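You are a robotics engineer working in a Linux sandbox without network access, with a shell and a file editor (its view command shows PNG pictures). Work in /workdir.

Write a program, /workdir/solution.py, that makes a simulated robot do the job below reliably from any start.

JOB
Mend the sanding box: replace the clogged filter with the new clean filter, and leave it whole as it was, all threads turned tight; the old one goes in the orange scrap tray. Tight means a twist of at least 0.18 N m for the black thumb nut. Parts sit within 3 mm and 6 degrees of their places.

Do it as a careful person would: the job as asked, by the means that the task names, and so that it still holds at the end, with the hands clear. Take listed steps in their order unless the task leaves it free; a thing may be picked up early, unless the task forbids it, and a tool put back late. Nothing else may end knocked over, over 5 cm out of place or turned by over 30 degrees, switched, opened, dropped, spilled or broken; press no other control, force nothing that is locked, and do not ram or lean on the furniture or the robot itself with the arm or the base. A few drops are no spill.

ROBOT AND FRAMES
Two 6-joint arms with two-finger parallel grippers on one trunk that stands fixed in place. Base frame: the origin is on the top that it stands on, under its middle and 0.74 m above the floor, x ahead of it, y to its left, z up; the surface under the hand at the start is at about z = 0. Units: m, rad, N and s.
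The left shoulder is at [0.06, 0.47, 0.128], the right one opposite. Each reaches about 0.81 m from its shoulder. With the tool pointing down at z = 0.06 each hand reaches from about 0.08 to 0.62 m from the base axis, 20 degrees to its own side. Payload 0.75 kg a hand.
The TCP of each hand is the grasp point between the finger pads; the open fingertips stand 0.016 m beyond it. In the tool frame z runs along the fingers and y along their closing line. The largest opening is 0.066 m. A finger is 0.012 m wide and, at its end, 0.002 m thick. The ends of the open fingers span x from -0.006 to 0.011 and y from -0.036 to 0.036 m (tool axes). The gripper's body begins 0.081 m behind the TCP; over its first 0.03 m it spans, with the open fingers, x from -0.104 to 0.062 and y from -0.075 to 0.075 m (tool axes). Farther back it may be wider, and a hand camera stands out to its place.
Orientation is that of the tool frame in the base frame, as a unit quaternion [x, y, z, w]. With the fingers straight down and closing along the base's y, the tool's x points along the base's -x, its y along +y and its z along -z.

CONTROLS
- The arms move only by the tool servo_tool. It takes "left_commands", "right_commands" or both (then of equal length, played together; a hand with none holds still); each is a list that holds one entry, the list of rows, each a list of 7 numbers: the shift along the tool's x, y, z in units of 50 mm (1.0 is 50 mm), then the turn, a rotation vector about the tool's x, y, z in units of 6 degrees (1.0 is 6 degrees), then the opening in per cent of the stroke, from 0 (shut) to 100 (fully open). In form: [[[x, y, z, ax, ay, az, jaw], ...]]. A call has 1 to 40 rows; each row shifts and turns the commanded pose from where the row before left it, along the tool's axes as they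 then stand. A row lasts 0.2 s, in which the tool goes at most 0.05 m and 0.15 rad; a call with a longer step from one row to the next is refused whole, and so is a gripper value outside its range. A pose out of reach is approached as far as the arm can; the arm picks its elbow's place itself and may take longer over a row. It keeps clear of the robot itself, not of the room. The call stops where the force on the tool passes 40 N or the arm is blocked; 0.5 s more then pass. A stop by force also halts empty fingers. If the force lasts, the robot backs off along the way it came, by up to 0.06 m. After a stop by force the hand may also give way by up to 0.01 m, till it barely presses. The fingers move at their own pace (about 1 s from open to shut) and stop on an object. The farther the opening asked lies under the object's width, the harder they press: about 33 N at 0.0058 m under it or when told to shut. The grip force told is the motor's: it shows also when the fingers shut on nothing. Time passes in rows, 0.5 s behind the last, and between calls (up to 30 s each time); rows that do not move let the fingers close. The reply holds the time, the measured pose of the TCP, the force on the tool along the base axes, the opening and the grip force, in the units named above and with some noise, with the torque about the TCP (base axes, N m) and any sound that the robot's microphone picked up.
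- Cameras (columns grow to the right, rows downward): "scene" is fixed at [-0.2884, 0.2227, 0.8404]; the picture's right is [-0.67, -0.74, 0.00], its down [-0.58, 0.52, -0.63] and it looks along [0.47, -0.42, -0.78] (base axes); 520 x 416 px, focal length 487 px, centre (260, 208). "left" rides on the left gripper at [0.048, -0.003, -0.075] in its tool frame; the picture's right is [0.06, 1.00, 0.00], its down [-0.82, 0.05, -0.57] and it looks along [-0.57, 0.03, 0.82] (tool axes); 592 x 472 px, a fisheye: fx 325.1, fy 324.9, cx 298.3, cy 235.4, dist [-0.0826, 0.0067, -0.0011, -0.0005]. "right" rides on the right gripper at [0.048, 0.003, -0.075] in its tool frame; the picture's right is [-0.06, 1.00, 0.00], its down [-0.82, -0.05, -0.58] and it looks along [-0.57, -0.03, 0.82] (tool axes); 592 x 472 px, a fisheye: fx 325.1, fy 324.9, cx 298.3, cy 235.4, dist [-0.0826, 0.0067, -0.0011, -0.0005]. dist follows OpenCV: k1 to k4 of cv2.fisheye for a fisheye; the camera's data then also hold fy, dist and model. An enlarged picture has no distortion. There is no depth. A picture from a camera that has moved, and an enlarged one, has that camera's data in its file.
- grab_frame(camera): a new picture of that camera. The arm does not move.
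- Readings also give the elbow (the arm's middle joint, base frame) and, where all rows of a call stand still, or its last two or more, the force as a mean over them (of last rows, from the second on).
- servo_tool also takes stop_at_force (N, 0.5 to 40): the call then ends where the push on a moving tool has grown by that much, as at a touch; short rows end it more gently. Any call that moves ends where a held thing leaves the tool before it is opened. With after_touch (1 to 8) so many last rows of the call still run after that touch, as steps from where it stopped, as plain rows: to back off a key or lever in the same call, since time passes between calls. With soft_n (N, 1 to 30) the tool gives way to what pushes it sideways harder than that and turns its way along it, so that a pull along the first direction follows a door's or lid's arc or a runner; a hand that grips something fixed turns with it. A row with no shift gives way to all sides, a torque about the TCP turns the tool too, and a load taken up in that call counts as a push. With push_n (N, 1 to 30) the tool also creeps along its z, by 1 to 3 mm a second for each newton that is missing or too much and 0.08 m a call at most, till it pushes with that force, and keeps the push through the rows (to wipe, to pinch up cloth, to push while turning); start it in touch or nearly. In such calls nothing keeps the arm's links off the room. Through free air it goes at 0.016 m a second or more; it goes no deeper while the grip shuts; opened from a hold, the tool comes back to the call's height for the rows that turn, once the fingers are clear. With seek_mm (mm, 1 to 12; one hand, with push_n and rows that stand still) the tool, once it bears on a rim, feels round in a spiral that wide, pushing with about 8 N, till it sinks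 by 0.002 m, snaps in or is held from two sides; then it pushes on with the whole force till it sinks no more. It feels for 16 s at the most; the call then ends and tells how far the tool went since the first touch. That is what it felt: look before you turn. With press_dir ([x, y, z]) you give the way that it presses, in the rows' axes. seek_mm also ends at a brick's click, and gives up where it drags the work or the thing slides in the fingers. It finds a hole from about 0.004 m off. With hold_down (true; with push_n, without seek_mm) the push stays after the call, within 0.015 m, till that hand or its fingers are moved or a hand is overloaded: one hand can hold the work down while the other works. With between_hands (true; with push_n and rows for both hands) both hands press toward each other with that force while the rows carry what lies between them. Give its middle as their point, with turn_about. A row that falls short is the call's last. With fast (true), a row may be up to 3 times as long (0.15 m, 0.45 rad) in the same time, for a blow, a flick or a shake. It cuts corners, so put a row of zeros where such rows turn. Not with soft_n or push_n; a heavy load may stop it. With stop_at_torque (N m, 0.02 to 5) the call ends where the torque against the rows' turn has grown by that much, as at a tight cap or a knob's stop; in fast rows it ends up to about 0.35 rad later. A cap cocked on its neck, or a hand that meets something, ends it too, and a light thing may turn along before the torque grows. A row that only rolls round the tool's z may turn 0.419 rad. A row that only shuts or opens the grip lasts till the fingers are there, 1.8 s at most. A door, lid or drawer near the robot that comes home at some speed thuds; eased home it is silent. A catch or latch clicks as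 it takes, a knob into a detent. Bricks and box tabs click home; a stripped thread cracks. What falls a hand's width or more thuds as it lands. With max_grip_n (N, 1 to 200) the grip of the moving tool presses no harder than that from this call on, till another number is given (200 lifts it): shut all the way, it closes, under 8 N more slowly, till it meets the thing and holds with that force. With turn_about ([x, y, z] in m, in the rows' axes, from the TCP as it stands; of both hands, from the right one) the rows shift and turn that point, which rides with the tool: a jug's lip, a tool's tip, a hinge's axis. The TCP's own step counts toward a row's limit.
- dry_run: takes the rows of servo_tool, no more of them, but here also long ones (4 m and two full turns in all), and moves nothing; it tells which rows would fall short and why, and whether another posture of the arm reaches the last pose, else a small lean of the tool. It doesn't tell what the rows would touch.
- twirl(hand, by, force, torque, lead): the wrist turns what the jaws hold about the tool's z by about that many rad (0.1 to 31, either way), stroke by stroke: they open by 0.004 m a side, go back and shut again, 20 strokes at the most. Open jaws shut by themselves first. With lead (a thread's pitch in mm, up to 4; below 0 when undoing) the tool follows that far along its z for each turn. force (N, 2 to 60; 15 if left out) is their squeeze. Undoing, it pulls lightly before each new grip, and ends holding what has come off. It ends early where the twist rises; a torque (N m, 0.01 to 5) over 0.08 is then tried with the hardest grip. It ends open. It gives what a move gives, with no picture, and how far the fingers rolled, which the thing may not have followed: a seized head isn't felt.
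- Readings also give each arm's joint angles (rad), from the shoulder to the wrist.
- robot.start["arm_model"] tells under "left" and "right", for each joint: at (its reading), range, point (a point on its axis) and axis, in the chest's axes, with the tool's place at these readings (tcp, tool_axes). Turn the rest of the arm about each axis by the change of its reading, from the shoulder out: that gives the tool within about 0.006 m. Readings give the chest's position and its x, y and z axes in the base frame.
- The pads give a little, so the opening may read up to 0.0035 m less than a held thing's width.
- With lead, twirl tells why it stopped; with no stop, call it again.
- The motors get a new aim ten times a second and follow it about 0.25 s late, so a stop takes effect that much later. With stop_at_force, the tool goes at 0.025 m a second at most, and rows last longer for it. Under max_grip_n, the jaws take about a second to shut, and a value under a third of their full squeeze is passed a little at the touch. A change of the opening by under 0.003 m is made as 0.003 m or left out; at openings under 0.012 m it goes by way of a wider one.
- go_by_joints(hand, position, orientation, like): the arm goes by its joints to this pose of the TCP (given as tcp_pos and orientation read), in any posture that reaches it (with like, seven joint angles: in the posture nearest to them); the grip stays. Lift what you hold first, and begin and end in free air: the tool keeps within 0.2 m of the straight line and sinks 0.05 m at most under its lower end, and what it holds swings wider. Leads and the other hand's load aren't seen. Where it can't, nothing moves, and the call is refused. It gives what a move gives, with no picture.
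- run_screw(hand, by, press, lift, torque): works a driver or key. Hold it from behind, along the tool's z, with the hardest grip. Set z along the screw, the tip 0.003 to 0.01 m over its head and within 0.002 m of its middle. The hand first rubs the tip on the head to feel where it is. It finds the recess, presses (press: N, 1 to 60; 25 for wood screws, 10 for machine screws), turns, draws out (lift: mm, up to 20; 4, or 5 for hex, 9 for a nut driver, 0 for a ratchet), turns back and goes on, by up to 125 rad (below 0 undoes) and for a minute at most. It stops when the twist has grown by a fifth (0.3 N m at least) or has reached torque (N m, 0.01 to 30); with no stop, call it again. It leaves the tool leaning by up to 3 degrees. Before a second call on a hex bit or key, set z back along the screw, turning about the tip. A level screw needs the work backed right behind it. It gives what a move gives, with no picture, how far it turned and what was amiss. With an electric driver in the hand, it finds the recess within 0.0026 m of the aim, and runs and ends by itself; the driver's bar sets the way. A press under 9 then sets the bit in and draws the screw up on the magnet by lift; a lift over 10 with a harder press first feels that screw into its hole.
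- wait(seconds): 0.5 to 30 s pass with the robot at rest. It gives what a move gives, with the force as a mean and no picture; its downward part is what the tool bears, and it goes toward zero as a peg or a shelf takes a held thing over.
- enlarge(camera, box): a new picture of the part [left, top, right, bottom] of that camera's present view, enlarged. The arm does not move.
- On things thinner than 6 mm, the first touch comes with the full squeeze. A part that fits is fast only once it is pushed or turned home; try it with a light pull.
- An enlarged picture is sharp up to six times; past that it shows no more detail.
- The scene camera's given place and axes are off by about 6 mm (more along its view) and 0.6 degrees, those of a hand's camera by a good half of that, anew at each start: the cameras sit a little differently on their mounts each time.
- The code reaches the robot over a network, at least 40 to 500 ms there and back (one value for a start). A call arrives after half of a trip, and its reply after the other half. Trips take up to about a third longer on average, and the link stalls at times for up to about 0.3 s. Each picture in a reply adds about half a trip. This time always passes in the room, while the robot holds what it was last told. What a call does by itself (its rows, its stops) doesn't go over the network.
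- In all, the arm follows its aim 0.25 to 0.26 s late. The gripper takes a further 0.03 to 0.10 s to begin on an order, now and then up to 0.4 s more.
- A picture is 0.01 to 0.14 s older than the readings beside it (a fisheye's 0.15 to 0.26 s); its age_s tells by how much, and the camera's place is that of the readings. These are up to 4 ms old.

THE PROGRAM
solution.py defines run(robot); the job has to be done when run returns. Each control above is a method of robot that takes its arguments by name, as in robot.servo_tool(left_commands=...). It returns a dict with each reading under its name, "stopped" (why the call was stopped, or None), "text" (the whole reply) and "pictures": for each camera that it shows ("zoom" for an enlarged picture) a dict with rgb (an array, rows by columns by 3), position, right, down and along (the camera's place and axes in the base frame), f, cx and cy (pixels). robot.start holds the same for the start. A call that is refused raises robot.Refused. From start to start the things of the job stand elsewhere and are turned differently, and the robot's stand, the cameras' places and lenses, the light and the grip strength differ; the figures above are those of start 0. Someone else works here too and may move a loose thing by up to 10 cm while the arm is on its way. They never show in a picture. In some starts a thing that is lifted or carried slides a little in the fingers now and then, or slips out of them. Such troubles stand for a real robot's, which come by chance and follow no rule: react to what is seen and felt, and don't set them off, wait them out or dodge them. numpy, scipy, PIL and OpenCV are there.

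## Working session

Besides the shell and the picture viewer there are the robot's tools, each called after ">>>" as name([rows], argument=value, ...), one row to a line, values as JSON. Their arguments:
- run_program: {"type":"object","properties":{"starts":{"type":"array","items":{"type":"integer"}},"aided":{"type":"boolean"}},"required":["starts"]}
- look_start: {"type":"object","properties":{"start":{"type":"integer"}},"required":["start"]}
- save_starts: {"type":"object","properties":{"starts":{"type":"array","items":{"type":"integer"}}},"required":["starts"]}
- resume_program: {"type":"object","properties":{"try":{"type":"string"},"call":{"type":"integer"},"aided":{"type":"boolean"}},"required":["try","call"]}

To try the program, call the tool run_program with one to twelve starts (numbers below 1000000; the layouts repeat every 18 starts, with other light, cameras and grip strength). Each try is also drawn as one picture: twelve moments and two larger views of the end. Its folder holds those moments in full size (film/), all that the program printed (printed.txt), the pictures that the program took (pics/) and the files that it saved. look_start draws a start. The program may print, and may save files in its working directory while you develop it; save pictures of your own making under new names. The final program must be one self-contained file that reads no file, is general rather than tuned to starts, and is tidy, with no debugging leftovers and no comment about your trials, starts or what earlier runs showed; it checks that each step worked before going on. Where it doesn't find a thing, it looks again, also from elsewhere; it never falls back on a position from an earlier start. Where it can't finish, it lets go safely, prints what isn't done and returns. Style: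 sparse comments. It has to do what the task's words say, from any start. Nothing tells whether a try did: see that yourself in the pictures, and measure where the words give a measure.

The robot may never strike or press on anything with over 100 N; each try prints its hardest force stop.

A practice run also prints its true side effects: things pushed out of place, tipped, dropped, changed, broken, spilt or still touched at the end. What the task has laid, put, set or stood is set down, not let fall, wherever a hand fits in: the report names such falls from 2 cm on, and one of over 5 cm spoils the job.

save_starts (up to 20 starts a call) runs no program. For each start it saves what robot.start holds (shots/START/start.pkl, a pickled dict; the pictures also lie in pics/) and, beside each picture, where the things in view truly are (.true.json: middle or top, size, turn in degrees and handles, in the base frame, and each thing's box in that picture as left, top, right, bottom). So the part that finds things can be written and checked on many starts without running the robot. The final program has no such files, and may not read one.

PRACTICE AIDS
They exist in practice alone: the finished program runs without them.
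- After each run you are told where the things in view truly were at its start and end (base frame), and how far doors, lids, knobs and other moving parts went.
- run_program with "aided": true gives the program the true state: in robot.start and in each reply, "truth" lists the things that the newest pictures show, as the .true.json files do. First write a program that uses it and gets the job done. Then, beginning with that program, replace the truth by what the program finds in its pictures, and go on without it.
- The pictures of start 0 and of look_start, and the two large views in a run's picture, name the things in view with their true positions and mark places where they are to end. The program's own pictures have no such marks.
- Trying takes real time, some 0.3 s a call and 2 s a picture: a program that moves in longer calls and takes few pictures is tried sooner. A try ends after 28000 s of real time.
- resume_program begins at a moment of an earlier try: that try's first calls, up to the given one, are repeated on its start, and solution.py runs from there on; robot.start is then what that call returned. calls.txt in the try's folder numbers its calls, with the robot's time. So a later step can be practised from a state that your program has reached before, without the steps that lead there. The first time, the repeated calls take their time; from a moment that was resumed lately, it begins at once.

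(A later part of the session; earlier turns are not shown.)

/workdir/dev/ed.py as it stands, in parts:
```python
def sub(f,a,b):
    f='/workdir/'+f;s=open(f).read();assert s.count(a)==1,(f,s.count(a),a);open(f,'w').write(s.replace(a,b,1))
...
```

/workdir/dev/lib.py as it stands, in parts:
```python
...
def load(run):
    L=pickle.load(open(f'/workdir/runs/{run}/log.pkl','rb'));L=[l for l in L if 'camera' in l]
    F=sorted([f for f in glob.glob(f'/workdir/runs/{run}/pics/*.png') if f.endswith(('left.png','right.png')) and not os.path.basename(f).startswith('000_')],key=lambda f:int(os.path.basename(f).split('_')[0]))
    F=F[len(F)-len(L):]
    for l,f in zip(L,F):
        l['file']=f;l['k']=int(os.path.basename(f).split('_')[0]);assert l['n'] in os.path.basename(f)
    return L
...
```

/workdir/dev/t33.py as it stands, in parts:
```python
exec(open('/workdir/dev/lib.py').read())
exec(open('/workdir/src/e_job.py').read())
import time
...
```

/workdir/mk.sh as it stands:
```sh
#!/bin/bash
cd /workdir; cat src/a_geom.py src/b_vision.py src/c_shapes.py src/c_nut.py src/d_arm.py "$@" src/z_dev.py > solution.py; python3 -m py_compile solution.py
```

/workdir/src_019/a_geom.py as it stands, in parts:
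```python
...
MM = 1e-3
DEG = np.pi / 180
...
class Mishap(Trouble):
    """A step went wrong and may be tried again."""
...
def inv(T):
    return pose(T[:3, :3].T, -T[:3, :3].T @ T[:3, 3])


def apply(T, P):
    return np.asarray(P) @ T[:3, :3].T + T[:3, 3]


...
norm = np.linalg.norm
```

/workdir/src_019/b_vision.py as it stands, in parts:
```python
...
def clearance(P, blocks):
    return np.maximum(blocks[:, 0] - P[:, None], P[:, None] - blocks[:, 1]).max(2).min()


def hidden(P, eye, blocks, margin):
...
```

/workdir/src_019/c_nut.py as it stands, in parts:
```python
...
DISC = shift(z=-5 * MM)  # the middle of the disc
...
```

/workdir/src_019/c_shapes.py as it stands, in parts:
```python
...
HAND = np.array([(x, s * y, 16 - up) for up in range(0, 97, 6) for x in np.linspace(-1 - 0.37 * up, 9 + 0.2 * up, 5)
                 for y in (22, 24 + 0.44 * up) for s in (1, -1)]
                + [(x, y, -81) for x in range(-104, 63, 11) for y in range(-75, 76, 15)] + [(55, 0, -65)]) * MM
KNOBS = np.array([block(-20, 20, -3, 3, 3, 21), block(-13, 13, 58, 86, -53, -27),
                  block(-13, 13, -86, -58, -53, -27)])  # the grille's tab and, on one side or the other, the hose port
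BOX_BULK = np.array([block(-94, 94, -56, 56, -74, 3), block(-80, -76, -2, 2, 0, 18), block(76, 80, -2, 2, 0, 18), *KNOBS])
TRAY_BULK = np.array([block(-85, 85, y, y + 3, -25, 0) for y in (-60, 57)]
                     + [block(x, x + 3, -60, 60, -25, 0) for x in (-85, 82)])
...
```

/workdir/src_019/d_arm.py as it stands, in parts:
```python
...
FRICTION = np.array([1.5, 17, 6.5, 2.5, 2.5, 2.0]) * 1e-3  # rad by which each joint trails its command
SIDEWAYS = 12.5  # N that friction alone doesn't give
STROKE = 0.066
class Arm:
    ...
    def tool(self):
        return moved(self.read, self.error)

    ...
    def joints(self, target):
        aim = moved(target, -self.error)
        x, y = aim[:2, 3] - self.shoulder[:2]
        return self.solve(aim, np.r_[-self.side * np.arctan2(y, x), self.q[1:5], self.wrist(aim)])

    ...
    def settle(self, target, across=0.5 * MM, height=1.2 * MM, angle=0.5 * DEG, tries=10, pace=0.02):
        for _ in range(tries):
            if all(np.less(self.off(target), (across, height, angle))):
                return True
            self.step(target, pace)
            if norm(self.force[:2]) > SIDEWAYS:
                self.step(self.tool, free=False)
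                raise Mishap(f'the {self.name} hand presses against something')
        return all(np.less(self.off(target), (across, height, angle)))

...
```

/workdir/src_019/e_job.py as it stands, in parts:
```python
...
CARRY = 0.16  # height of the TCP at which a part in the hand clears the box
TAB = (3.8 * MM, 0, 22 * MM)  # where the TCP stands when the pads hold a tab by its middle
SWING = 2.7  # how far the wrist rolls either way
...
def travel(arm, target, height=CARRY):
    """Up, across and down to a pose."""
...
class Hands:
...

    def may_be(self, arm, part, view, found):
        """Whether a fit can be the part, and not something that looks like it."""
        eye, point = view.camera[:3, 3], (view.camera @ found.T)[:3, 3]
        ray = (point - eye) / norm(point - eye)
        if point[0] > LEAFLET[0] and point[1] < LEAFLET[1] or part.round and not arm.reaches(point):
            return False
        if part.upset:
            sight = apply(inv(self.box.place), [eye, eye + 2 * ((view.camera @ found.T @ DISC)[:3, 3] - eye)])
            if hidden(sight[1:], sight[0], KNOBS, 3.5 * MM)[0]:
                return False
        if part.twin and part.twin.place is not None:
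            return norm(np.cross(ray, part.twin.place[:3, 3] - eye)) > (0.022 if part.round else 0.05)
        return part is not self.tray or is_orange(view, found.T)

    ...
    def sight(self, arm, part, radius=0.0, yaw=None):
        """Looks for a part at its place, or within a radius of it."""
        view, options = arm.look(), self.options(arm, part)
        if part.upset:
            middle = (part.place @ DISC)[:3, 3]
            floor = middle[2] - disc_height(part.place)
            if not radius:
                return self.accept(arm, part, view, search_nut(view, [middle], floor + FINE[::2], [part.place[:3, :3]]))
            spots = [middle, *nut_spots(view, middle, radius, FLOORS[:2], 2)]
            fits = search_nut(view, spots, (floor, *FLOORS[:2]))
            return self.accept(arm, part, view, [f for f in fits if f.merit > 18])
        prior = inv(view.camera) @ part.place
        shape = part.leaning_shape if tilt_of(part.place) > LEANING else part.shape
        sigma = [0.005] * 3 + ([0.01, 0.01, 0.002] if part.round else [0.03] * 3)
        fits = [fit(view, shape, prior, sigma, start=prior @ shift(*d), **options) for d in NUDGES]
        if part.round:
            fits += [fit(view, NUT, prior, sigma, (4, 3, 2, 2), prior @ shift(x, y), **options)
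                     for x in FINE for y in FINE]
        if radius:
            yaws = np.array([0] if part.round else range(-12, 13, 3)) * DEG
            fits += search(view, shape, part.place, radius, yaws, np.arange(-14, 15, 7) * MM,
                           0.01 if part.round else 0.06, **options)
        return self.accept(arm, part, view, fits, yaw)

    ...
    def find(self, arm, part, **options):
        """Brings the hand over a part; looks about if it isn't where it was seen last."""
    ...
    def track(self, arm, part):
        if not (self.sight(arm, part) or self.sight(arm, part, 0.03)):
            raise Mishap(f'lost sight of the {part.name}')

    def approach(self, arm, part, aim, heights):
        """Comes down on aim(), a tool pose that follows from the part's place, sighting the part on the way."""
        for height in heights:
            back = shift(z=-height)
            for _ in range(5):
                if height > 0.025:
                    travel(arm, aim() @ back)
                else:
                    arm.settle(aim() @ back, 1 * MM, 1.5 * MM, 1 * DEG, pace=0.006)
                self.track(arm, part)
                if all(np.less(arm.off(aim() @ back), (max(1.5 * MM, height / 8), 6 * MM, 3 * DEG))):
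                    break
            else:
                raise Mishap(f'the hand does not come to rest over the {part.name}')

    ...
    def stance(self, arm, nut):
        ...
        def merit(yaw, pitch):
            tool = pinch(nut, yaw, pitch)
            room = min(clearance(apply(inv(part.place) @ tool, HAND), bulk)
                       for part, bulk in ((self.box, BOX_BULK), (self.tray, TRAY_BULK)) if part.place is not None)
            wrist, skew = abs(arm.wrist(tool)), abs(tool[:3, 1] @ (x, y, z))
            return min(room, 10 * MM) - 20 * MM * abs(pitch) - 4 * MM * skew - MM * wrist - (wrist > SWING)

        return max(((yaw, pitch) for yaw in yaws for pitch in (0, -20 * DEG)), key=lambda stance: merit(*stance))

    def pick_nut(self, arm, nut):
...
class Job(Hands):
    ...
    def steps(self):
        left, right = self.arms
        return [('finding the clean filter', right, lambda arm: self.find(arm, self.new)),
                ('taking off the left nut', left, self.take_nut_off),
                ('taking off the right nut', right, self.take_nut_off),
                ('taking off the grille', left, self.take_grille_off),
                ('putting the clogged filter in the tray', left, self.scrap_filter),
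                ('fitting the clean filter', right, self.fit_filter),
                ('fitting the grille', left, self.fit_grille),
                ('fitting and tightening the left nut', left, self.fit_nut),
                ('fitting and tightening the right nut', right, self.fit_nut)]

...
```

```bash
cd /workdir; cat src/b_vision.py src/c_shapes.py src/c_nut.py src/z_dev.py src/y_drop.py src/y_nuts.py src/y_big.py
```

```text
# ---------------------------------------------------------------- pictures and edge fitting

class View:
    def __init__(self, picture):
        self.rgb = picture['rgb']
        self.h, self.w = self.rgb.shape[:2]
        self.f = np.array([picture['f'], picture.get('fy', picture['f'])])
        self.c = np.array([picture['cx'], picture['cy']], float)
        self.dist = picture['dist'] if picture.get('model') == 'fisheye' else None
        axes = np.array([picture['right'], picture['down'], picture['along']]).T
        self.camera = squared(pose(axes, picture['position']))
        self.smooth = cv2.GaussianBlur(self.rgb.astype(np.float32), (0, 0), 0.7)
        self.free = np.zeros((self.h, self.w), np.uint8)
        self.free[4:-4, 4:-4] = 1
        if self.dist is not None:
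            rows, cols = np.ogrid[:self.h, :self.w]
            self.free[np.hypot(cols - self.c[0], rows - self.c[1]) > 305] = 0

    def bend(self, t):
        k, s = self.dist, t * t
        return 1 + s * (k[0] + s * (k[1] + s * (k[2] + s * k[3])))

    def project(self, P):
        if self.dist is None:
            return P[..., :2] / np.maximum(P[..., 2:], MM) * self.f + self.c
        r = np.hypot(P[..., 0], P[..., 1]) + 1e-9
        t = np.minimum(np.arctan2(r, P[..., 2]), 1.5)
        return P[..., :2] * (t * self.bend(t) / r)[..., None] * self.f + self.c

    def sample(self, uv, image=None):
        uv = uv.astype(np.float32)
        return cv2.remap(self.smooth if image is None else image, uv[..., 0], uv[..., 1], cv2.INTER_LINEAR,
                         borderMode=cv2.BORDER_REPLICATE)

    def shows(self, uv):
        ij = np.clip(uv, 0, [self.w - 1, self.h - 1]).astype(int)
        return self.free[ij[..., 1], ij[..., 0]] > 0

    def rectified(self, plane, half, res):
        """A plane as a picture whose columns run along its x and rows along its y."""
        steps = np.arange(-round(half / res), round(half / res) + 1) * res
        X, Y = np.meshgrid(steps, steps)
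        uv = self.project(apply(inv(self.camera) @ plane, np.stack([X, Y, 0 * X], -1)))
        return self.sample(uv), self.shows(uv)


class Shape:
    """Edge samples (place, direction, inner side, 1 if brighter inside, -1 if darker, 0 if unknown) and blocks."""

    def __init__(self, edges, blocks=()):
        self.edges = np.vstack(edges)
        self.blocks = np.array(blocks).reshape(-1, 2, 3)

    def __add__(self, other):
        return Shape([self.edges, other.edges], np.vstack([self.blocks, other.blocks]))

    def shifted(self, *by):
        edges = self.edges.copy()
        edges[:, :3] += by
        return Shape([edges], self.blocks + by)

    def unsigned(self):
        return Shape([np.c_[self.edges[:, :9], np.zeros(len(self.edges))]], self.blocks)


def line(a, b, inward, sign=0, step=3.0, trim=1.5):
    a, b = np.array(a, float), np.array(b, float)
    length = norm(b - a)
    d = (b - a) / length
    along = np.linspace(trim, length - trim, max(2, round(length / step)))
    return np.array([[*((a + t * d) * MM), *d, *inward, sign] for t in along])


def rectangle(x, y, z, sign=0, step=3.0, trim=2.0):
    return np.vstack([line((-x, s * y, z), (x, s * y, z), (0, -s, 0), sign, step, trim) for s in (1, -1)]
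                     + [line((s * x, -y, z), (s * x, y, z), (-s, 0, 0), sign, step, trim) for s in (1, -1)])


def circle(centre, radius, sign, count):
    a = (np.arange(count) + 0.5) * 2 * np.pi / count
    u = np.c_[np.cos(a), np.sin(a), 0 * a]
    return np.c_[(np.array(centre) + radius * u) * MM, -u[:, 1], u[:, 0], 0 * a, -u, np.full(count, sign)]


def block(x0, x1, y0, y1, z0, z1):
    return np.array([[x0, y0, z0], [x1, y1, z1]]) * MM


def clearance(P, blocks):
    return np.maximum(blocks[:, 0] - P[:, None], P[:, None] - blocks[:, 1]).max(2).min()


def hidden(P, eye, blocks, margin):
    if len(blocks) == 0:
        return np.zeros(len(P), bool)
    d = eye - P
    d = np.where(np.abs(d) < 1e-9, 1e-9, d)[:, None]
    a, b = (blocks[:, 0] - margin - P[:, None]) / d, (blocks[:, 1] + margin - P[:, None]) / d
    enter, leave = np.minimum(a, b).max(2), np.maximum(a, b).min(2)
    return ((leave > np.maximum(enter, 0) + 0.004) & (enter < 1)).any(1)


def visible_edges(view, shape, T, others):
    """The samples in sight with the shape at T in the camera's frame, their pixels and their inward normals."""
    E = shape.edges
    P = apply(T, E[:, :3])
    uv = view.project(P)
    ok = view.shows(uv) & (P[:, 2] > 0.01) & ~hidden(E[:, :3], inv(T)[:3, 3], shape.blocks, -0.2 * MM)
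    for other, U in others:
        ok &= ~hidden(apply(inv(U), P), inv(U)[:3, 3], other.blocks, 1.5 * MM)
    E, P, uv = E[ok], P[ok], uv[ok]
    t = view.project(P + E[:, 3:6] @ T[:3, :3].T * 1e-4) - uv
    n = np.c_[-t[:, 1], t[:, 0]] / (norm(t, axis=1)[:, None] + 1e-12)
    inner = view.project(P + E[:, 6:9] @ T[:3, :3].T * 1e-4) - uv
    return E, P, uv, n * np.where((n * inner).sum(1) < 0, -1, 1)[:, None]


def nearest_edges(view, uv, n, sign, reach):
    s = np.arange(-reach - 1, reach + 1.01, 0.5)
    across = uv[:, None] + n[:, None] * s[None, :, None]
    along = np.c_[-n[:, 1], n[:, 0]][:, None]
    profile = sum(view.sample(across + along * k) for k in (-1.2, 0, 1.2)) / 3
    g, s = profile[:, 2:] - profile[:, :-2], s[1:-1]
    m = np.where(sign[:, None] == 0, np.sqrt((g ** 2).mean(2)), np.maximum(g.mean(2) * sign[:, None], 0))
    peak = (m[:, 1:-1] >= m[:, :-2]) & (m[:, 1:-1] > m[:, 2:])
    k = (peak * np.sqrt(m[:, 1:-1]) * np.exp(-0.5 * (s[1:-1] / reach) ** 2)).argmax(1) + 1
    i = np.arange(len(m))
    a, b, c, found = m[i, k - 1], m[i, k], m[i, k + 1], peak[i, k - 1]
    return s[k] + 0.25 * (a - c) / np.minimum(a - 2 * b + c, -1e-6) * found, b * found


class Fit:
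    def __init__(self, T, share=0.0, count=0):
        self.T, self.share, self.count = T, share, count
        self.merit = share * share * count


def fit(view, shape, prior, sigma, reaches=(10, 8, 6, 4, 3, 2, 2), start=None, pivot=None, others=(), contrast=6.0):
    """Fits a shape's pose in the camera's frame; sigma is the prior's spread along and about the pivot's axes."""
    pivot = prior if pivot is None else pivot
    back, sigma = inv(pivot), np.asarray(sigma, float)
    T = prior if start is None else start
    for reach in reaches:
        E, P, uv, n = visible_edges(view, shape, T, others)
        if len(E) < 10:
            return Fit(T)
        off, strength = nearest_edges(view, uv, n, E[:, 9], reach)
        trust = strength ** 2 / (strength ** 2 + contrast ** 2)
        g = np.stack([((view.project(P + d * 1e-5) - uv) * n).sum(1) / 1e-5 for d in pivot[:3, :3].T], 1)
        J = np.c_[g, np.cross(apply(back, P), g)]
        x, dx = to_vector(back @ T @ inv(prior) @ pivot), np.zeros(6)
        for width in (reach / 2, reach / 3, reach / 5):
            w = trust / (1 + ((off - J @ dx) / width) ** 2) ** 1.5 / max(1, reach / 2) ** 2
            dx = np.linalg.solve(J.T @ (J * w[:, None]) + np.diag(sigma ** -2), J.T @ (w * off) - x / sigma ** 2)
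        T = pivot @ from_vector(dx) @ back @ T
    agree = trust * np.exp(-(off - J @ dx) ** 2)
    view.marks = (uv, agree)  #dev
    return Fit(squared(T), agree.mean(), len(E))


def edge_field(view, plane, half, res):
    """The direction of the edges in a plane: two layers that tell bright from dark, and two that don't."""
    image, shown = view.rectified(plane, half, res)
    gx, gy = (cv2.Sobel(image, cv2.CV_32F, *d) / 8 for d in ((1, 0), (0, 1)))
    lx, ly = gx.mean(2), gy.mean(2)
    size, power = np.hypot(lx, ly) + 5, (gx ** 2 + gy ** 2).mean(2) + 16
    field = np.dstack([lx / size, ly / size, (gx ** 2 - gy ** 2).mean(2) / power, 2 * (gx * gy).mean(2) / power])
    return cv2.GaussianBlur((field * shown[..., None]).astype(np.float32), (0, 0), 1.0)


def candidates(view, shape, planes, radius, yaws, count=8, res=1.25 * MM):
    """Poses in the planes, within radius of their origins, at which the shape's top edges match the picture best."""
    E = shape.edges[(np.abs(shape.edges[:, 2]) < 4 * MM) & (np.abs(shape.edges[:, 5]) < 0.1)]
    half, reach = round(norm(E[:, :2], axis=1).max() / res) + 1, round(radius / res)
    size = [fft.next_fast_len(2 * (reach + half) + 1, True)] * 2
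    spectrum = lambda layers: fft.rfft2(layers.transpose(2, 0, 1), size)
    stencils = []
    for yaw in yaws:
        R = turn([0, 0, yaw])[:2, :2]
        ij, n = np.round(E[:, :2] @ R.T / res).astype(int) + half, E[:, 6:8] @ R.T
        doubled = np.c_[n[:, 0] ** 2 - n[:, 1] ** 2, 2 * n[:, 0] * n[:, 1]]
        stencil = np.zeros((2 * half + 1, 2 * half + 1, 4), np.float32)
        np.add.at(stencil, (ij[:, 1], ij[:, 0]), np.c_[n * E[:, 9:], doubled * (E[:, 9:] == 0)])
        stencils.append(spectrum(stencil).conj())
    peaks = []
    for plane in planes:
        field = spectrum(edge_field(view, plane, (reach + half) * res, res))
        scores = np.array([fft.irfft2((field * s).sum(0), size)[:2 * reach + 1, :2 * reach + 1] for s in stencils])
        score = scores.max(0)
        rows, cols = np.nonzero(score >= cv2.dilate(score, np.ones((7, 7), np.uint8)))
        for k in np.argsort(-score[rows, cols])[:8]:
            row, col = rows[k], cols[k]
            xy = (col - reach) * res, (row - reach) * res
            peaks.append((score[row, col], plane @ level((*xy, 0), yaws[scores[:, row, col].argmax()])))
    best = []
    for _, T in sorted(peaks, key=lambda peak: -peak[0]):
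        if all(norm(T[:3, 3] - U[:3, 3]) > 6 * MM or abs(T[:3, 0] @ U[:3, 0]) < np.cos(8 * DEG) for U in best):
            best.append(T)
            if len(best) == count:
                break
    return best


def search(view, shape, plane, radius, yaws, heights=(0.0,), lean=0.06, **options):
    sigma = [0.01, 0.01, 0.01 if len(heights) > 1 else 0.002, lean, lean, 0.1 if len(yaws) > 1 else 0.002]
    fits = [fit(view, shape, inv(view.camera) @ T, sigma, (8, 6, 6, 4, 4, 3, 2, 2), **options)
            for T in candidates(view, shape, [plane @ shift(z=z) for z in heights], radius, yaws)]
    return [f for f in fits if f.count > 0.4 * len(shape.edges)
            and abs((inv(plane) @ view.camera @ f.T)[2, 3]) < 18 * MM]


def search_leaning(view, shape, centre, radius, **options):
    """Like search, for a thing that has come to lean on something."""
    planes = []
    for tilt in np.arange(14, 75, 12) * DEG:
        depth = radius * np.sin(tilt) + 0.045 * np.cos(tilt)
        for yaw in np.linspace(0, 2 * np.pi, round(30 * np.sin(tilt)), endpoint=False):
            plane = level(centre, yaw) @ pose(turn([0, tilt, 0]))
            eye = (inv(plane) @ view.camera)[:3, 3]
            planes += [plane @ shift(z=z) for z in np.arange(-depth, depth, 0.016) if eye[2] - z > 0.4 * norm(eye)]
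    sigma = [0.015, 0.015, 0.015, 0.2, 0.2, 0.1]
    fits = [fit(view, shape, inv(view.camera) @ T, sigma, (10, 8, 6, 6, 4, 4, 3, 2, 2), **options)
            for T in candidates(view, shape, planes, radius, np.arange(0, 180, 5) * DEG, 60, 2.5 * MM)]
    return [f for f in fits if f.count > 0.4 * len(shape.edges) and abs((view.camera @ f.T)[2, 3] - centre[2]) < 0.07]


def best_of(fits):
    return max(fits, key=lambda f: f.merit, default=Fit(None))

# ---------------------------------------------------------------- the parts, in mm

BOX_HEIGHT = 74 * MM
POCKET = 21.5 * MM  # from the top of the box down to the frame of a seated filter
STUD_X, STUD_HEIGHT = 78 * MM, 17.5 * MM
NUT_HEIGHT = 15 * MM
PLATE = 3 * MM
MAT = 10 * MM
PITCH, THREAD = 1 * MM, 6 * MM  # of a stud, and the length over which a nut engages it


def grille_shape():
    """Origin: the middle of the plate's upper face."""
    edges = []
    slats = 12.25 * np.arange(-4, 5)
    for s in (1, -1):
        edges += [line((-64, y + 3 * s, 0), (64, y + 3 * s, 0), (0, -s, 0), 1, 6, 3) for y in slats]
        edges += [line((64 * s, y + 3, 0), (64 * s, y + 9.25, 0), (s, 0, 0), 1, 2) for y in slats[:-1]]
        edges += [line((92 * s, -52, 0), (92 * s, 52, 0), (-s, 0, 0))]
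        edges += [line((64 * s, 52 * t, 0), (92 * s, 52 * t, 0), (0, -t, 0), 0, 4) for t in (1, -1)]
        edges += [circle((78 * s, 0, 0), 3.7, 0, 12), line((20 * s, -3, 17.5), (20 * s, 3, 17.5), (-s, 0, 0), 0, 1),
                  line((-20, 3 * s, 17.5), (20, 3 * s, 17.5), (0, -s, 0), 0, 4)]
    blocks = [block(-64, 64, y - 3, y + 3, -3, 0) for y in slats]
    return Shape(edges, blocks + [block(64, 92, -52, 52, -3, 0), block(-92, -64, -52, 52, -3, 0),
                                  block(-20, 20, -3, 3, 0, 17.5)])


def nut_shape():
    """Origin: the middle of the upper face."""
    return Shape([circle((0, 0, 0), 13.6, 0, 48), circle((0, 0, 0), 3.3, -1, 24), circle((0, 0, -11.4), 13.7, -1, 48)],
                 [block(-a, a, -b, b, -11.4, 0) for a, b in ((13, 5), (5, 13), (10, 10))])


def filter_shape(leaning=False):
    """Origin: the middle of the frame's upper face. Of a filter that leans, the sides show too."""
    edges = [rectangle(59, 34.9, 0, 1)]
    if leaning:
        edges = [rectangle(59, 34.9, 0, 0, 6), rectangle(59, 34.9, -20.5)]
        edges += [line((59 * s, 34.9 * t, 0), (59 * s, 34.9 * t, -20.5), (-s, 0, 0)) for s in (1, -1) for t in (1, -1)]
    for s in (1, -1):
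        edges += [line((-56, 32 * s, 0), (56, 32 * s, 0), (0, s, 0), 1),
                  line((-56, 4 * s, 0), (56, 4 * s, 0), (0, -s, 0), 1),
                  line((-15, 4 * s, 18), (15, 4 * s, 18), (0, -s, 0), 1)]
        edges += [line((56.1 * s, 4 * t, 0), (56.1 * s, 32 * t, 0), (s, 0, 0), 1) for t in (1, -1)]
    return Shape(edges, [block(-59, 59, -35, 35, -20.5, 0), block(-16, 16, -4, 4, 0, 18)])


def stud_shape():
    """Origin: the middle of the tip."""
    return Shape([circle((0, 0, 0), 1.95, 1, 12)])


def box_shape():
    """Origin: the middle of the upper face."""
    walls = [block(60, 94, -56, 56, -74, -2), block(-94, -60, -56, 56, -74, -2),
             block(-94, 94, 36, 56, -74, -2), block(-94, 94, -56, -36, -74, -2)]
    body = Shape([rectangle(94, 56, 0), rectangle(62.5, 38.7, 0, -1, 4)], walls)
    return body + STUD.shifted(STUD_X, 0, STUD_HEIGHT) + STUD.shifted(-STUD_X, 0, STUD_HEIGHT)


def tray_shape():
    """Origin: the middle of the rim's upper face."""
    return Shape([rectangle(85, 60, 0, 0, 4, 12), rectangle(82, 57, 0, 0, 4, 10)])


def finger_shape(opening):
    """The outline that the hand's camera sees, in the tool's frame."""
    edges, y = [], opening / 2 / MM - 0.1
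    for s in (1, -1):
        edges += [line((8.68, s * y, 16), (-1.13, s * y, 16), (0, s, 0), -1, 2, 2),
                  line((-1.13, s * y, 16), (-19.35, s * (y + 5.1), -34), (0, s, 0), -1, 1.8, 2),
                  line((8.68, s * (y + 2.14), 16), (14.66, s * (y + 15.25), -14), (0, 0, -1), -1, 1.4)]
    return Shape(edges)


FINGER_HULLS = ([(8.7, 0, 16), (-1.1, 0, 16), (8.7, 2.1, 16), (-32, 8.6, -68), (19, 24, -34), (19, 5, -34)],
                [(21, 5, -30), (21, 45, -30), (-32, 8.6, -68), (-32, 60, -68), (21, 5, -68), (21, 70, -68)])
HAND = np.array([(x, s * y, 16 - up) for up in range(0, 97, 6) for x in np.linspace(-1 - 0.37 * up, 9 + 0.2 * up, 5)
                 for y in (22, 24 + 0.44 * up) for s in (1, -1)]
                + [(x, y, -81) for x in range(-104, 63, 11) for y in range(-75, 76, 15)] + [(55, 0, -65)]) * MM
KNOBS = np.array([block(-20, 20, -3, 3, 3, 21), block(-13, 13, 58, 86, -53, -27),
                  block(-13, 13, -86, -58, -53, -27)])  # the grille's tab and, on one side or the other, the hose port
BOX_BULK = np.array([block(-94, 94, -56, 56, -74, 3), block(-80, -76, -2, 2, 0, 18), block(76, 80, -2, 2, 0, 18), *KNOBS])
TRAY_BULK = np.array([block(-85, 85, y, y + 3, -25, 0) for y in (-60, 57)]
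                     + [block(x, x + 3, -60, 60, -25, 0) for x in (-85, 82)])
STUD = stud_shape()
GRILLE, NUT, BOX, TRAY = grille_shape(), nut_shape(), box_shape(), tray_shape()
FILTER, LEANING_FILTER = filter_shape(), filter_shape(leaning=True)



# ---------------------------------------------------------------- a nut that may have fallen over

NUT_STEPS = ((13.6, -10, 0), (6.9, -15, -10))  # radius and extent along the axis of the disc and of the hub
DISC = shift(z=-5 * MM)  # the middle of the disc
ATTITUDES = [turn([0, 0, a]) @ turn([0, tilt * DEG, 0]) for tilt, n in ((0, 1), (35, 8), (90, 12), (155, 4), (180, 1))
             for a in np.arange(n) * 2 * np.pi / n]


def loose_nut_shape(eye):
    """The edges of a nut that show from a point in its own frame."""
    side = np.cross((0, 0, 1), eye + (1e-6, 0, 0))
    side /= norm(side)
    edges = [circle((0, 0, z), 3.1, -1, 16) for z in (0, -15) if abs(eye[2]) > 0.35 * norm(eye)]
    for r, *ends in NUT_STEPS:
        edges += [circle((0, 0, z), r, 0, round(3.5 * r)) for z in ends]
        edges += [line(*(s * r * side + (0, 0, z) for z in ends), -s * side, -1, 1.8, 1) for s in (1, -1)
                  if abs(eye[2]) < 0.8 * norm(eye)]
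    E = np.vstack(edges)
    sight = E[:, None, :3] + (eye - E[:, None, :3]) / norm(eye) * np.arange(1, 30)[:, None] * MM
    radius, z = norm(sight[..., :2], axis=2) / MM, sight[..., 2] / MM
    covered = sum((radius < r - 0.15) & (low < z) & (z < high) for r, low, high in NUT_STEPS)
    return Shape([E[~covered.any(1)]])


def disc_height(R):
    """How high the middle of a nut's disc is over the floor, in an attitude."""
    across = np.sqrt(max(0, 1 - R[2, 2] ** 2))
    return max(r * across - (z + 5) * R[2, 2] for r, *ends in NUT_STEPS for z in ends) * MM


def paleness(rgb):
    """Low for black and grey, high for what is bright or coloured."""
    return np.log(3 * rgb.max(-1) - 2 * rgb.min(-1) + 10)


def stands_out(view, shape, T, moves):
    """For each move in the picture, how much of the ground round a shape is paler than the shape."""
    hull = cv2.convexHull(view.project(apply(T, shape.edges[:, :3])).astype(np.float32))[:, 0]
    hull = np.vstack([hull, hull[:1]])
    way = np.r_[0, np.cumsum(norm(np.diff(hull, axis=0), axis=1))]
    rim = np.c_[tuple(np.interp(np.arange(24) / 24 * way[-1], way, u) for u in hull.T)]
    rings = rim.mean(0) + (rim - rim.mean(0)) * np.array([0.35, 0.6, 0.82, 1.15, 1.3])[:, None, None]
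    pale = paleness(view.sample(rings.reshape(-1, 2) + moves[:, None])).reshape(-1, 5, 24)
    inner = np.percentile(pale[:, :3], 88, axis=(1, 2))
    ground = pale[:, 3:].reshape(-1, 2, 8, 3).max((1, 3))
    return np.clip((ground - inner[:, None] - 0.05) / 0.3, -0.3, 1).mean(1)


def fit_loose_nut(view, middle, R):
    """Fits a nut in an attitude, with the middle of its disc near a point."""
    back = inv(view.camera)
    at = lambda middle: back @ pose(R, middle) @ inv(DISC)
    shape = loose_nut_shape(inv(at(middle))[:3, 3])
    _, _, uv, n = visible_edges(view, shape, at(middle), ())
    if len(uv) < 30:
        return Fit(at(middle))
    steps = np.arange(-12 * MM, 12 * MM, 0.006 * norm(apply(back, middle)))
    points = middle + np.array([(x, y, 0) for x in steps for y in steps])
    moves = view.project(apply(back, points)) - view.project(apply(back, middle))
    step = norm(view.sample(uv + 2 * n + moves[:, None]) - view.sample(uv - 2 * n + moves[:, None]), axis=2)
    middle = points[((step / (step + 12)).mean(1) * (1 + stands_out(view, shape, at(middle), moves))).argmax()]
    found = fit(view, shape, at(middle), [0.006, 0.006, 0.004, 0.04, 0.04, 0.3], (6, 4, 3, 2, 2),
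                pivot=back @ shift(*middle), contrast=3.0)
    found.merit *= max(0.1, stands_out(view, shape, found.T, np.zeros((1, 2)))[0])
    return found


def nut_spots(view, centre, radius, floors, count, res=1.25 * MM):
    """Points at which the picture shows a dark or a round spot of about a nut's size."""
    image, shown = view.rectified(shift(*centre), radius + 0.025, res)
    closed = lambda image, kernel: cv2.morphologyEx(image, cv2.MORPH_CLOSE, kernel.astype(np.uint8))
    fine = closed(np.where(shown, paleness(image), 5), np.ones((6, 6)))
    lines = np.ones((1, 45)), np.ones((45, 1)), np.eye(33), np.eye(33)[::-1]
    depth = cv2.GaussianBlur(np.min([closed(fine, k) for k in lines], 0) - fine, (0, 0), 5)
    rows, cols = np.nonzero((depth >= cv2.dilate(depth, np.ones((11, 11), np.uint8))) & (depth > 0.03))
    order = np.argsort(-depth[rows, cols])[:2 * count]
    dark = centre + np.c_[cols - len(depth) // 2, rows - len(depth) // 2, 0 * rows][order] * res
    planes = [shift(*centre[:2], floor + NUT_HEIGHT) for floor in floors]
    return [*dark, *((T @ DISC)[:3, 3] for T in candidates(view, NUT, planes, radius, [0], count))]


def search_nut(view, spots, floors, attitudes=ATTITUDES):
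    """Fits of a nut that lies on one of the floors, in line with one of the spots."""
    eye = view.camera[:3, 3]
    return [fit_loose_nut(view, eye + (spot - eye) * (eye[2] - floor - disc_height(R)) / (eye[2] - spot[2]), R)
            for spot in spots for floor in floors if eye[2] > floor + 0.05 for R in attitudes]

import pickle
np.set_printoptions(precision=2, suppress=True, linewidth=200)
UNITS = np.array([1e3, 1e3, 1e3, 57.3, 57.3, 57.3])
LOG = []
DEV = dict(n=0)
def note(*a):
    with open('notes.txt', 'a') as f:
        print('%d %.0f' % (DEV['n'], DEV.get('t', 0)), *[round(float(x), 2) if isinstance(x, (float, np.floating)) else x for x in a], file=f)
def trace(arm, what, target):
    with open('trace.txt', 'a') as f:
        print(DEV['n'], arm.reply.get('clock'), arm.name[0], what, arm.tool[:3, 3] * 1e3, 'miss', -gap(arm.tool, target) * UNITS, 'lead', (arm.lead * 1e3).round(0), 'F', arm.force, 'op %.1f' % (arm.opening * 1e3), file=f)
JL = []
def joints_log(arm, way, went, lead, free):
    JL.append(dict(call=DEV['n'], n=arm.name, way=way, went=went, lead=lead, before=arm.lead.copy(), free=free, q=arm.q.copy(), F=arm.force, load=arm.load and arm.load.name))
def keep(arm, view):
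    LOG.append(dict(call=DEV['n'], n=arm.name, mount=arm.mount.copy(), error=arm.error.copy(), op=arm.opening, read=view.read, camera=view.camera, tag=DEV.get('tag'), truth=DEV.get('truth'), held=arm.held, load=arm.load and arm.load.name))
def seen(arm, part, view, best):
    LOG[-1].update(part=part.name, prior=part.place, covered=part.shape is COVERED)
    if best.T is None: return note(arm.name[0], 'sees no', part.name)
    W = view.camera @ best.T; extra = []
    LOG[-1].update(found=W, share=best.share)
    note(arm.name[0], 'sees', part.name, best.share, best.count, W[:3, 3] * 1e3, yaw_of(W) / DEG, 'tilt', tilt_of(W) / DEG, 'err', arm.error[3:] / DEG, *(['TRUE', truth(TRUE_NAME(part))] if part.fallen or part.upset else []))
TRUE_NAME = lambda part: dict(nut='black thumb nut', grille='slatted grille').get(part.name.split()[-1], part.name)
class Spy:
    def __init__(s, robot):
        s.robot = robot; s.start = robot.start; s.Refused = robot.Refused
    def __getattr__(s, name):
        def call(**k):
            r = getattr(s.robot, name)(**k); DEV['n'] += 1
            DEV['t'] = r.get('clock', DEV.get('t', 0))
            if 'truth' in r: DEV['truth'] = r['truth']
            return r
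        return call
def truth(name):
    return [(t['centre'], t['yaw'], t['tilt']) for t in DEV.get('truth', []) if t['name'] == name]
def run(robot):
    try:
        main(Spy(robot))
    except Exception as e:
        import traceback; note('CRASH', traceback.format_exc()); print('CRASH', repr(e))
    finally:
        pickle.dump(LOG, open('log.pkl', 'wb')); pickle.dump(JL, open('joints.pkl', 'wb'))

DROPS = dict(rng=None, n={}, p=dict(nut=0.5, grille=0.6, filter=0.7))
_send = Arm.send
def send(self, rows, **o):
    if DROPS['rng'] is None:
        DROPS['rng'] = np.random.default_rng(int(self.robot.start['pictures']['scene']['rgb'].sum()) + SEED)
    rng = DROPS['rng']
    if self.load and not o and sum(norm(r[:2]) for r in rows) * 0.05 > 0.08:
        key = (self.load.name, DEV.get('step'))
        if DROPS["n"].get(key, 0) < 1 and rng.random() < DROPS['p'][self.load.name.split()[-1]]:
            DROPS['n'][key] = DROPS['n'].get(key, 0) + 1
            k = int(rng.integers(0, len(rows)))
            wide = float(100 * (self.load.width + 0.02) / STROKE)
            full = [[*map(float, r), 0.0] for r in rows[:k]] + [[*map(float, r), wide] for r in rows[k:k + 2]]
            self.take(self.robot.servo_tool(**{self.name + '_commands': [full]}))
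            note('DROP', self.load.name, self.tool[:3, 3] * 1e3)
            self.jaw = 0
            return _send(self, [[0] * 6])
    return _send(self, rows, **o)
Arm.send = send
SEED = 0

DROPS['p'].update(nut=0.8); SEED = 1
_steps = Job.steps
Job.steps = lambda self: [s for s in _steps(self) if 'nut' in s[0]]

DROPS['p'].update(nut=0.0, grille=0.6, filter=0.7); SEED = 2
_steps = Job.steps
Job.steps = lambda self: _steps(self)[:7]
```

```bash
cd /workdir; cat > /tmp/p.py <<'EOF'
exec(open('/workdir/dev/ed.py').read())
f='src/e_job.py'
sub(f,'''    def may_be(self, arm, part, view, found):
''','''    def box_hides(self, point, eye, blocks, margin):
        point, eye = apply(inv(self.box.place), [point, eye])
        return hidden(point[None], eye, blocks, margin)[0]

    def may_be(self, arm, part, view, found):
''')
sub(f,'''        if part.upset:
            sight = apply(inv(self.box.place), [eye, eye + 2 * ((view.camera @ found.T @ DISC)[:3, 3] - eye)])
            if hidden(sight[1:], sight[0], KNOBS, 3.5 * MM)[0]:
                return False
''','''        if part.round:
            disc = (view.camera @ found.T @ DISC)[:3, 3]
            if self.box_hides(disc, eye, BOX_BULK[:1], -4 * MM):
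                return False
            if part.upset and self.box_hides(2 * disc - eye, eye, KNOBS, 3.5 * MM):
                return False
''')
sub(f,'''                if height > 0.025:
                    travel(arm, aim() @ back)
                else:
                    arm.settle(aim() @ back, 1 * MM, 1.5 * MM, 1 * DEG, pace=0.006)
                self.track(arm, part)
''','''                if height > LOW:
                    travel(arm, aim() @ back)
                elif norm((inv(aim()) @ arm.tool)[:2, 3]) < 0.02:
                    arm.settle(aim() @ back, 1 * MM, 1.5 * MM, 1 * DEG, pace=0.006)
                else:
                    raise Mishap(f'the {part.name} is no longer under the hand')
                if part.round and height <= LOW:
                    self.sight(arm, part)  # from this low the box may hide it; the grip will tell
                else:
                    self.track(arm, part)
''')
sub(f,'''TAB = (3.8''','''LOW = 0.025  # nearer than this to a part, the fingers have no room to move far sideways
TAB = (3.8''')
sub(f,'''            room = min(clearance(apply(inv(part.place) @ tool, HAND), bulk)
                       for part, bulk in ((self.box, BOX_BULK), (self.tray, TRAY_BULK)) if part.place is not None)
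            wrist, skew = abs(arm.wrist(tool)), abs(tool[:3, 1] @ (x, y, z))
            return min(room, 10 * MM) - 20 * MM * abs(pitch) - 4 * MM * skew - MM * wrist - (wrist > SWING)
''','''            room = min(clearance(apply(inv(part.place) @ tool, HAND), bulk)
                       for part, bulk in ((self.box, BOX_BULK), (self.tray, TRAY_BULK)))
            eye = apply(tool, arm.mount[:3, 3] - (0, 0, 0.045))
            blind = self.box_hides((nut.place @ DISC)[:3, 3], eye, BOX_BULK[:1], 2 * MM)
            wrist, skew = abs(arm.wrist(tool)), abs(tool[:3, 1] @ (x, y, z))
            return min(room / MM, 10) - 20 * abs(pitch) - 4 * skew - 6 * blind - wrist - 1000 * (wrist > SWING)
''')
sub(f,'''                ('taking off the left nut', left''','''                ('finding the scrap tray', left, lambda arm: self.find(arm, self.tray)),
                ('taking off the left nut', left''')
f='src/d_arm.py'
sub(f,'''SIDEWAYS = 12.5  # N''','''PRESSING = 12.5  # N''')
sub(f,'''            if norm(self.force[:2]) > SIDEWAYS:''','''            if max(norm(self.force[:2]), self.force[2]) > PRESSING:''')
sub('src/y_nuts.py',"if 'nut' in s[0]]","if 'nut' in s[0] or 'finding the scrap' in s[0]]")
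sub('src/y_big.py',"[:7]","[:8]")
EOF
python3 /tmp/p.py; ./mk.sh src/e_job.py && python3 dev/mock.py | tail -3; cat dev/sumr.sh; python3 - <<'EOF'
import pickle,glob,numpy as np
# largest upward force after any free step in the unaided batch
m=[]
for f in sorted(glob.glob('/workdir/runs/017*/joints.pkl')):
    J=pickle.load(open(f,'rb'))
    z=[(j['F'][2],j['call'],j['load']) for j in J if j['free']]
    print(f.split('/')[-2], sorted(z,key=lambda t:-t[0])[:3])
EOF
```

```text
486 646 ===== fitting and tightening the right nut
572 781 r twist 0.4 []
The sanding box is mended.
#!/bin/bash
# summary of a batch: sumr.sh 014
cd /workdir/runs
for d in $1_start*; do echo "== $d $(tail -1 $d/notes.txt | cut -d' ' -f1,2) lowered: $(grep -c lowered $d/notes.txt)"; awk '/=====/{s=$0; sub(/.*===== /,"",s)} /MISHAP|GIVE|CRASH/{print "   ["s"] "$0}' $d/notes.txt | cut -c1-150; done
017_start108 [(np.float64(2.5), 6, None), (np.float64(2.5), 342, None), (np.float64(2.2), 1, None)]
017_start109 [(np.float64(3.4), 262, None), (np.float64(2.9), 255, None), (np.float64(2.7), 300, None)]
017_start110 [(np.float64(3.2), 241, None), (np.float64(2.9), 339, None), (np.float64(2.8), 23, None)]
017_start111 [(np.float64(3.3), 481, None), (np.float64(3.1), 326, 'clogged filter'), (np.float64(2.9), 159, None)]
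017_start112 [(np.float64(2.9), 200, 'right nut'), (np.float64(2.8), 428, None), (np.float64(2.6), 415, None)]
017_start113 [(np.float64(2.8), 363, None), (np.float64(2.7), 24, None), (np.float64(2.7), 360, None)]
017_start114 [(np.float64(2.8), 18, None), (np.float64(2.7), 26, None), (np.float64(2.4), 633, 'right nut')]
017_start115 [(np.float64(2.7), 224, None), (np.float64(2.5), 129, None), (np.float64(2.5), 220, None)]
017_start116 [(np.float64(2.9), 112, 'left nut'), (np.float64(2.9), 253, None), (np.float64(2.9), 306, None)]
017_start117 [(np.float64(3.6), 309, None), (np.float64(3.4), 471, None), (np.float64(2.8), 132, None)]
017_start118 [(np.float64(3.0), 420, None), (np.float64(2.7), 466, None), (np.float64(2.4), 332, None)]
017_start119 [(np.float64(2.9), 149, None), (np.float64(2.8), 440, None), (np.float64(2.7), 431, None)]
```

```bash
cd /workdir; ./mk.sh src/e_job.py src/y_drop.py src/y_nuts.py
```

```text
(no output)
```

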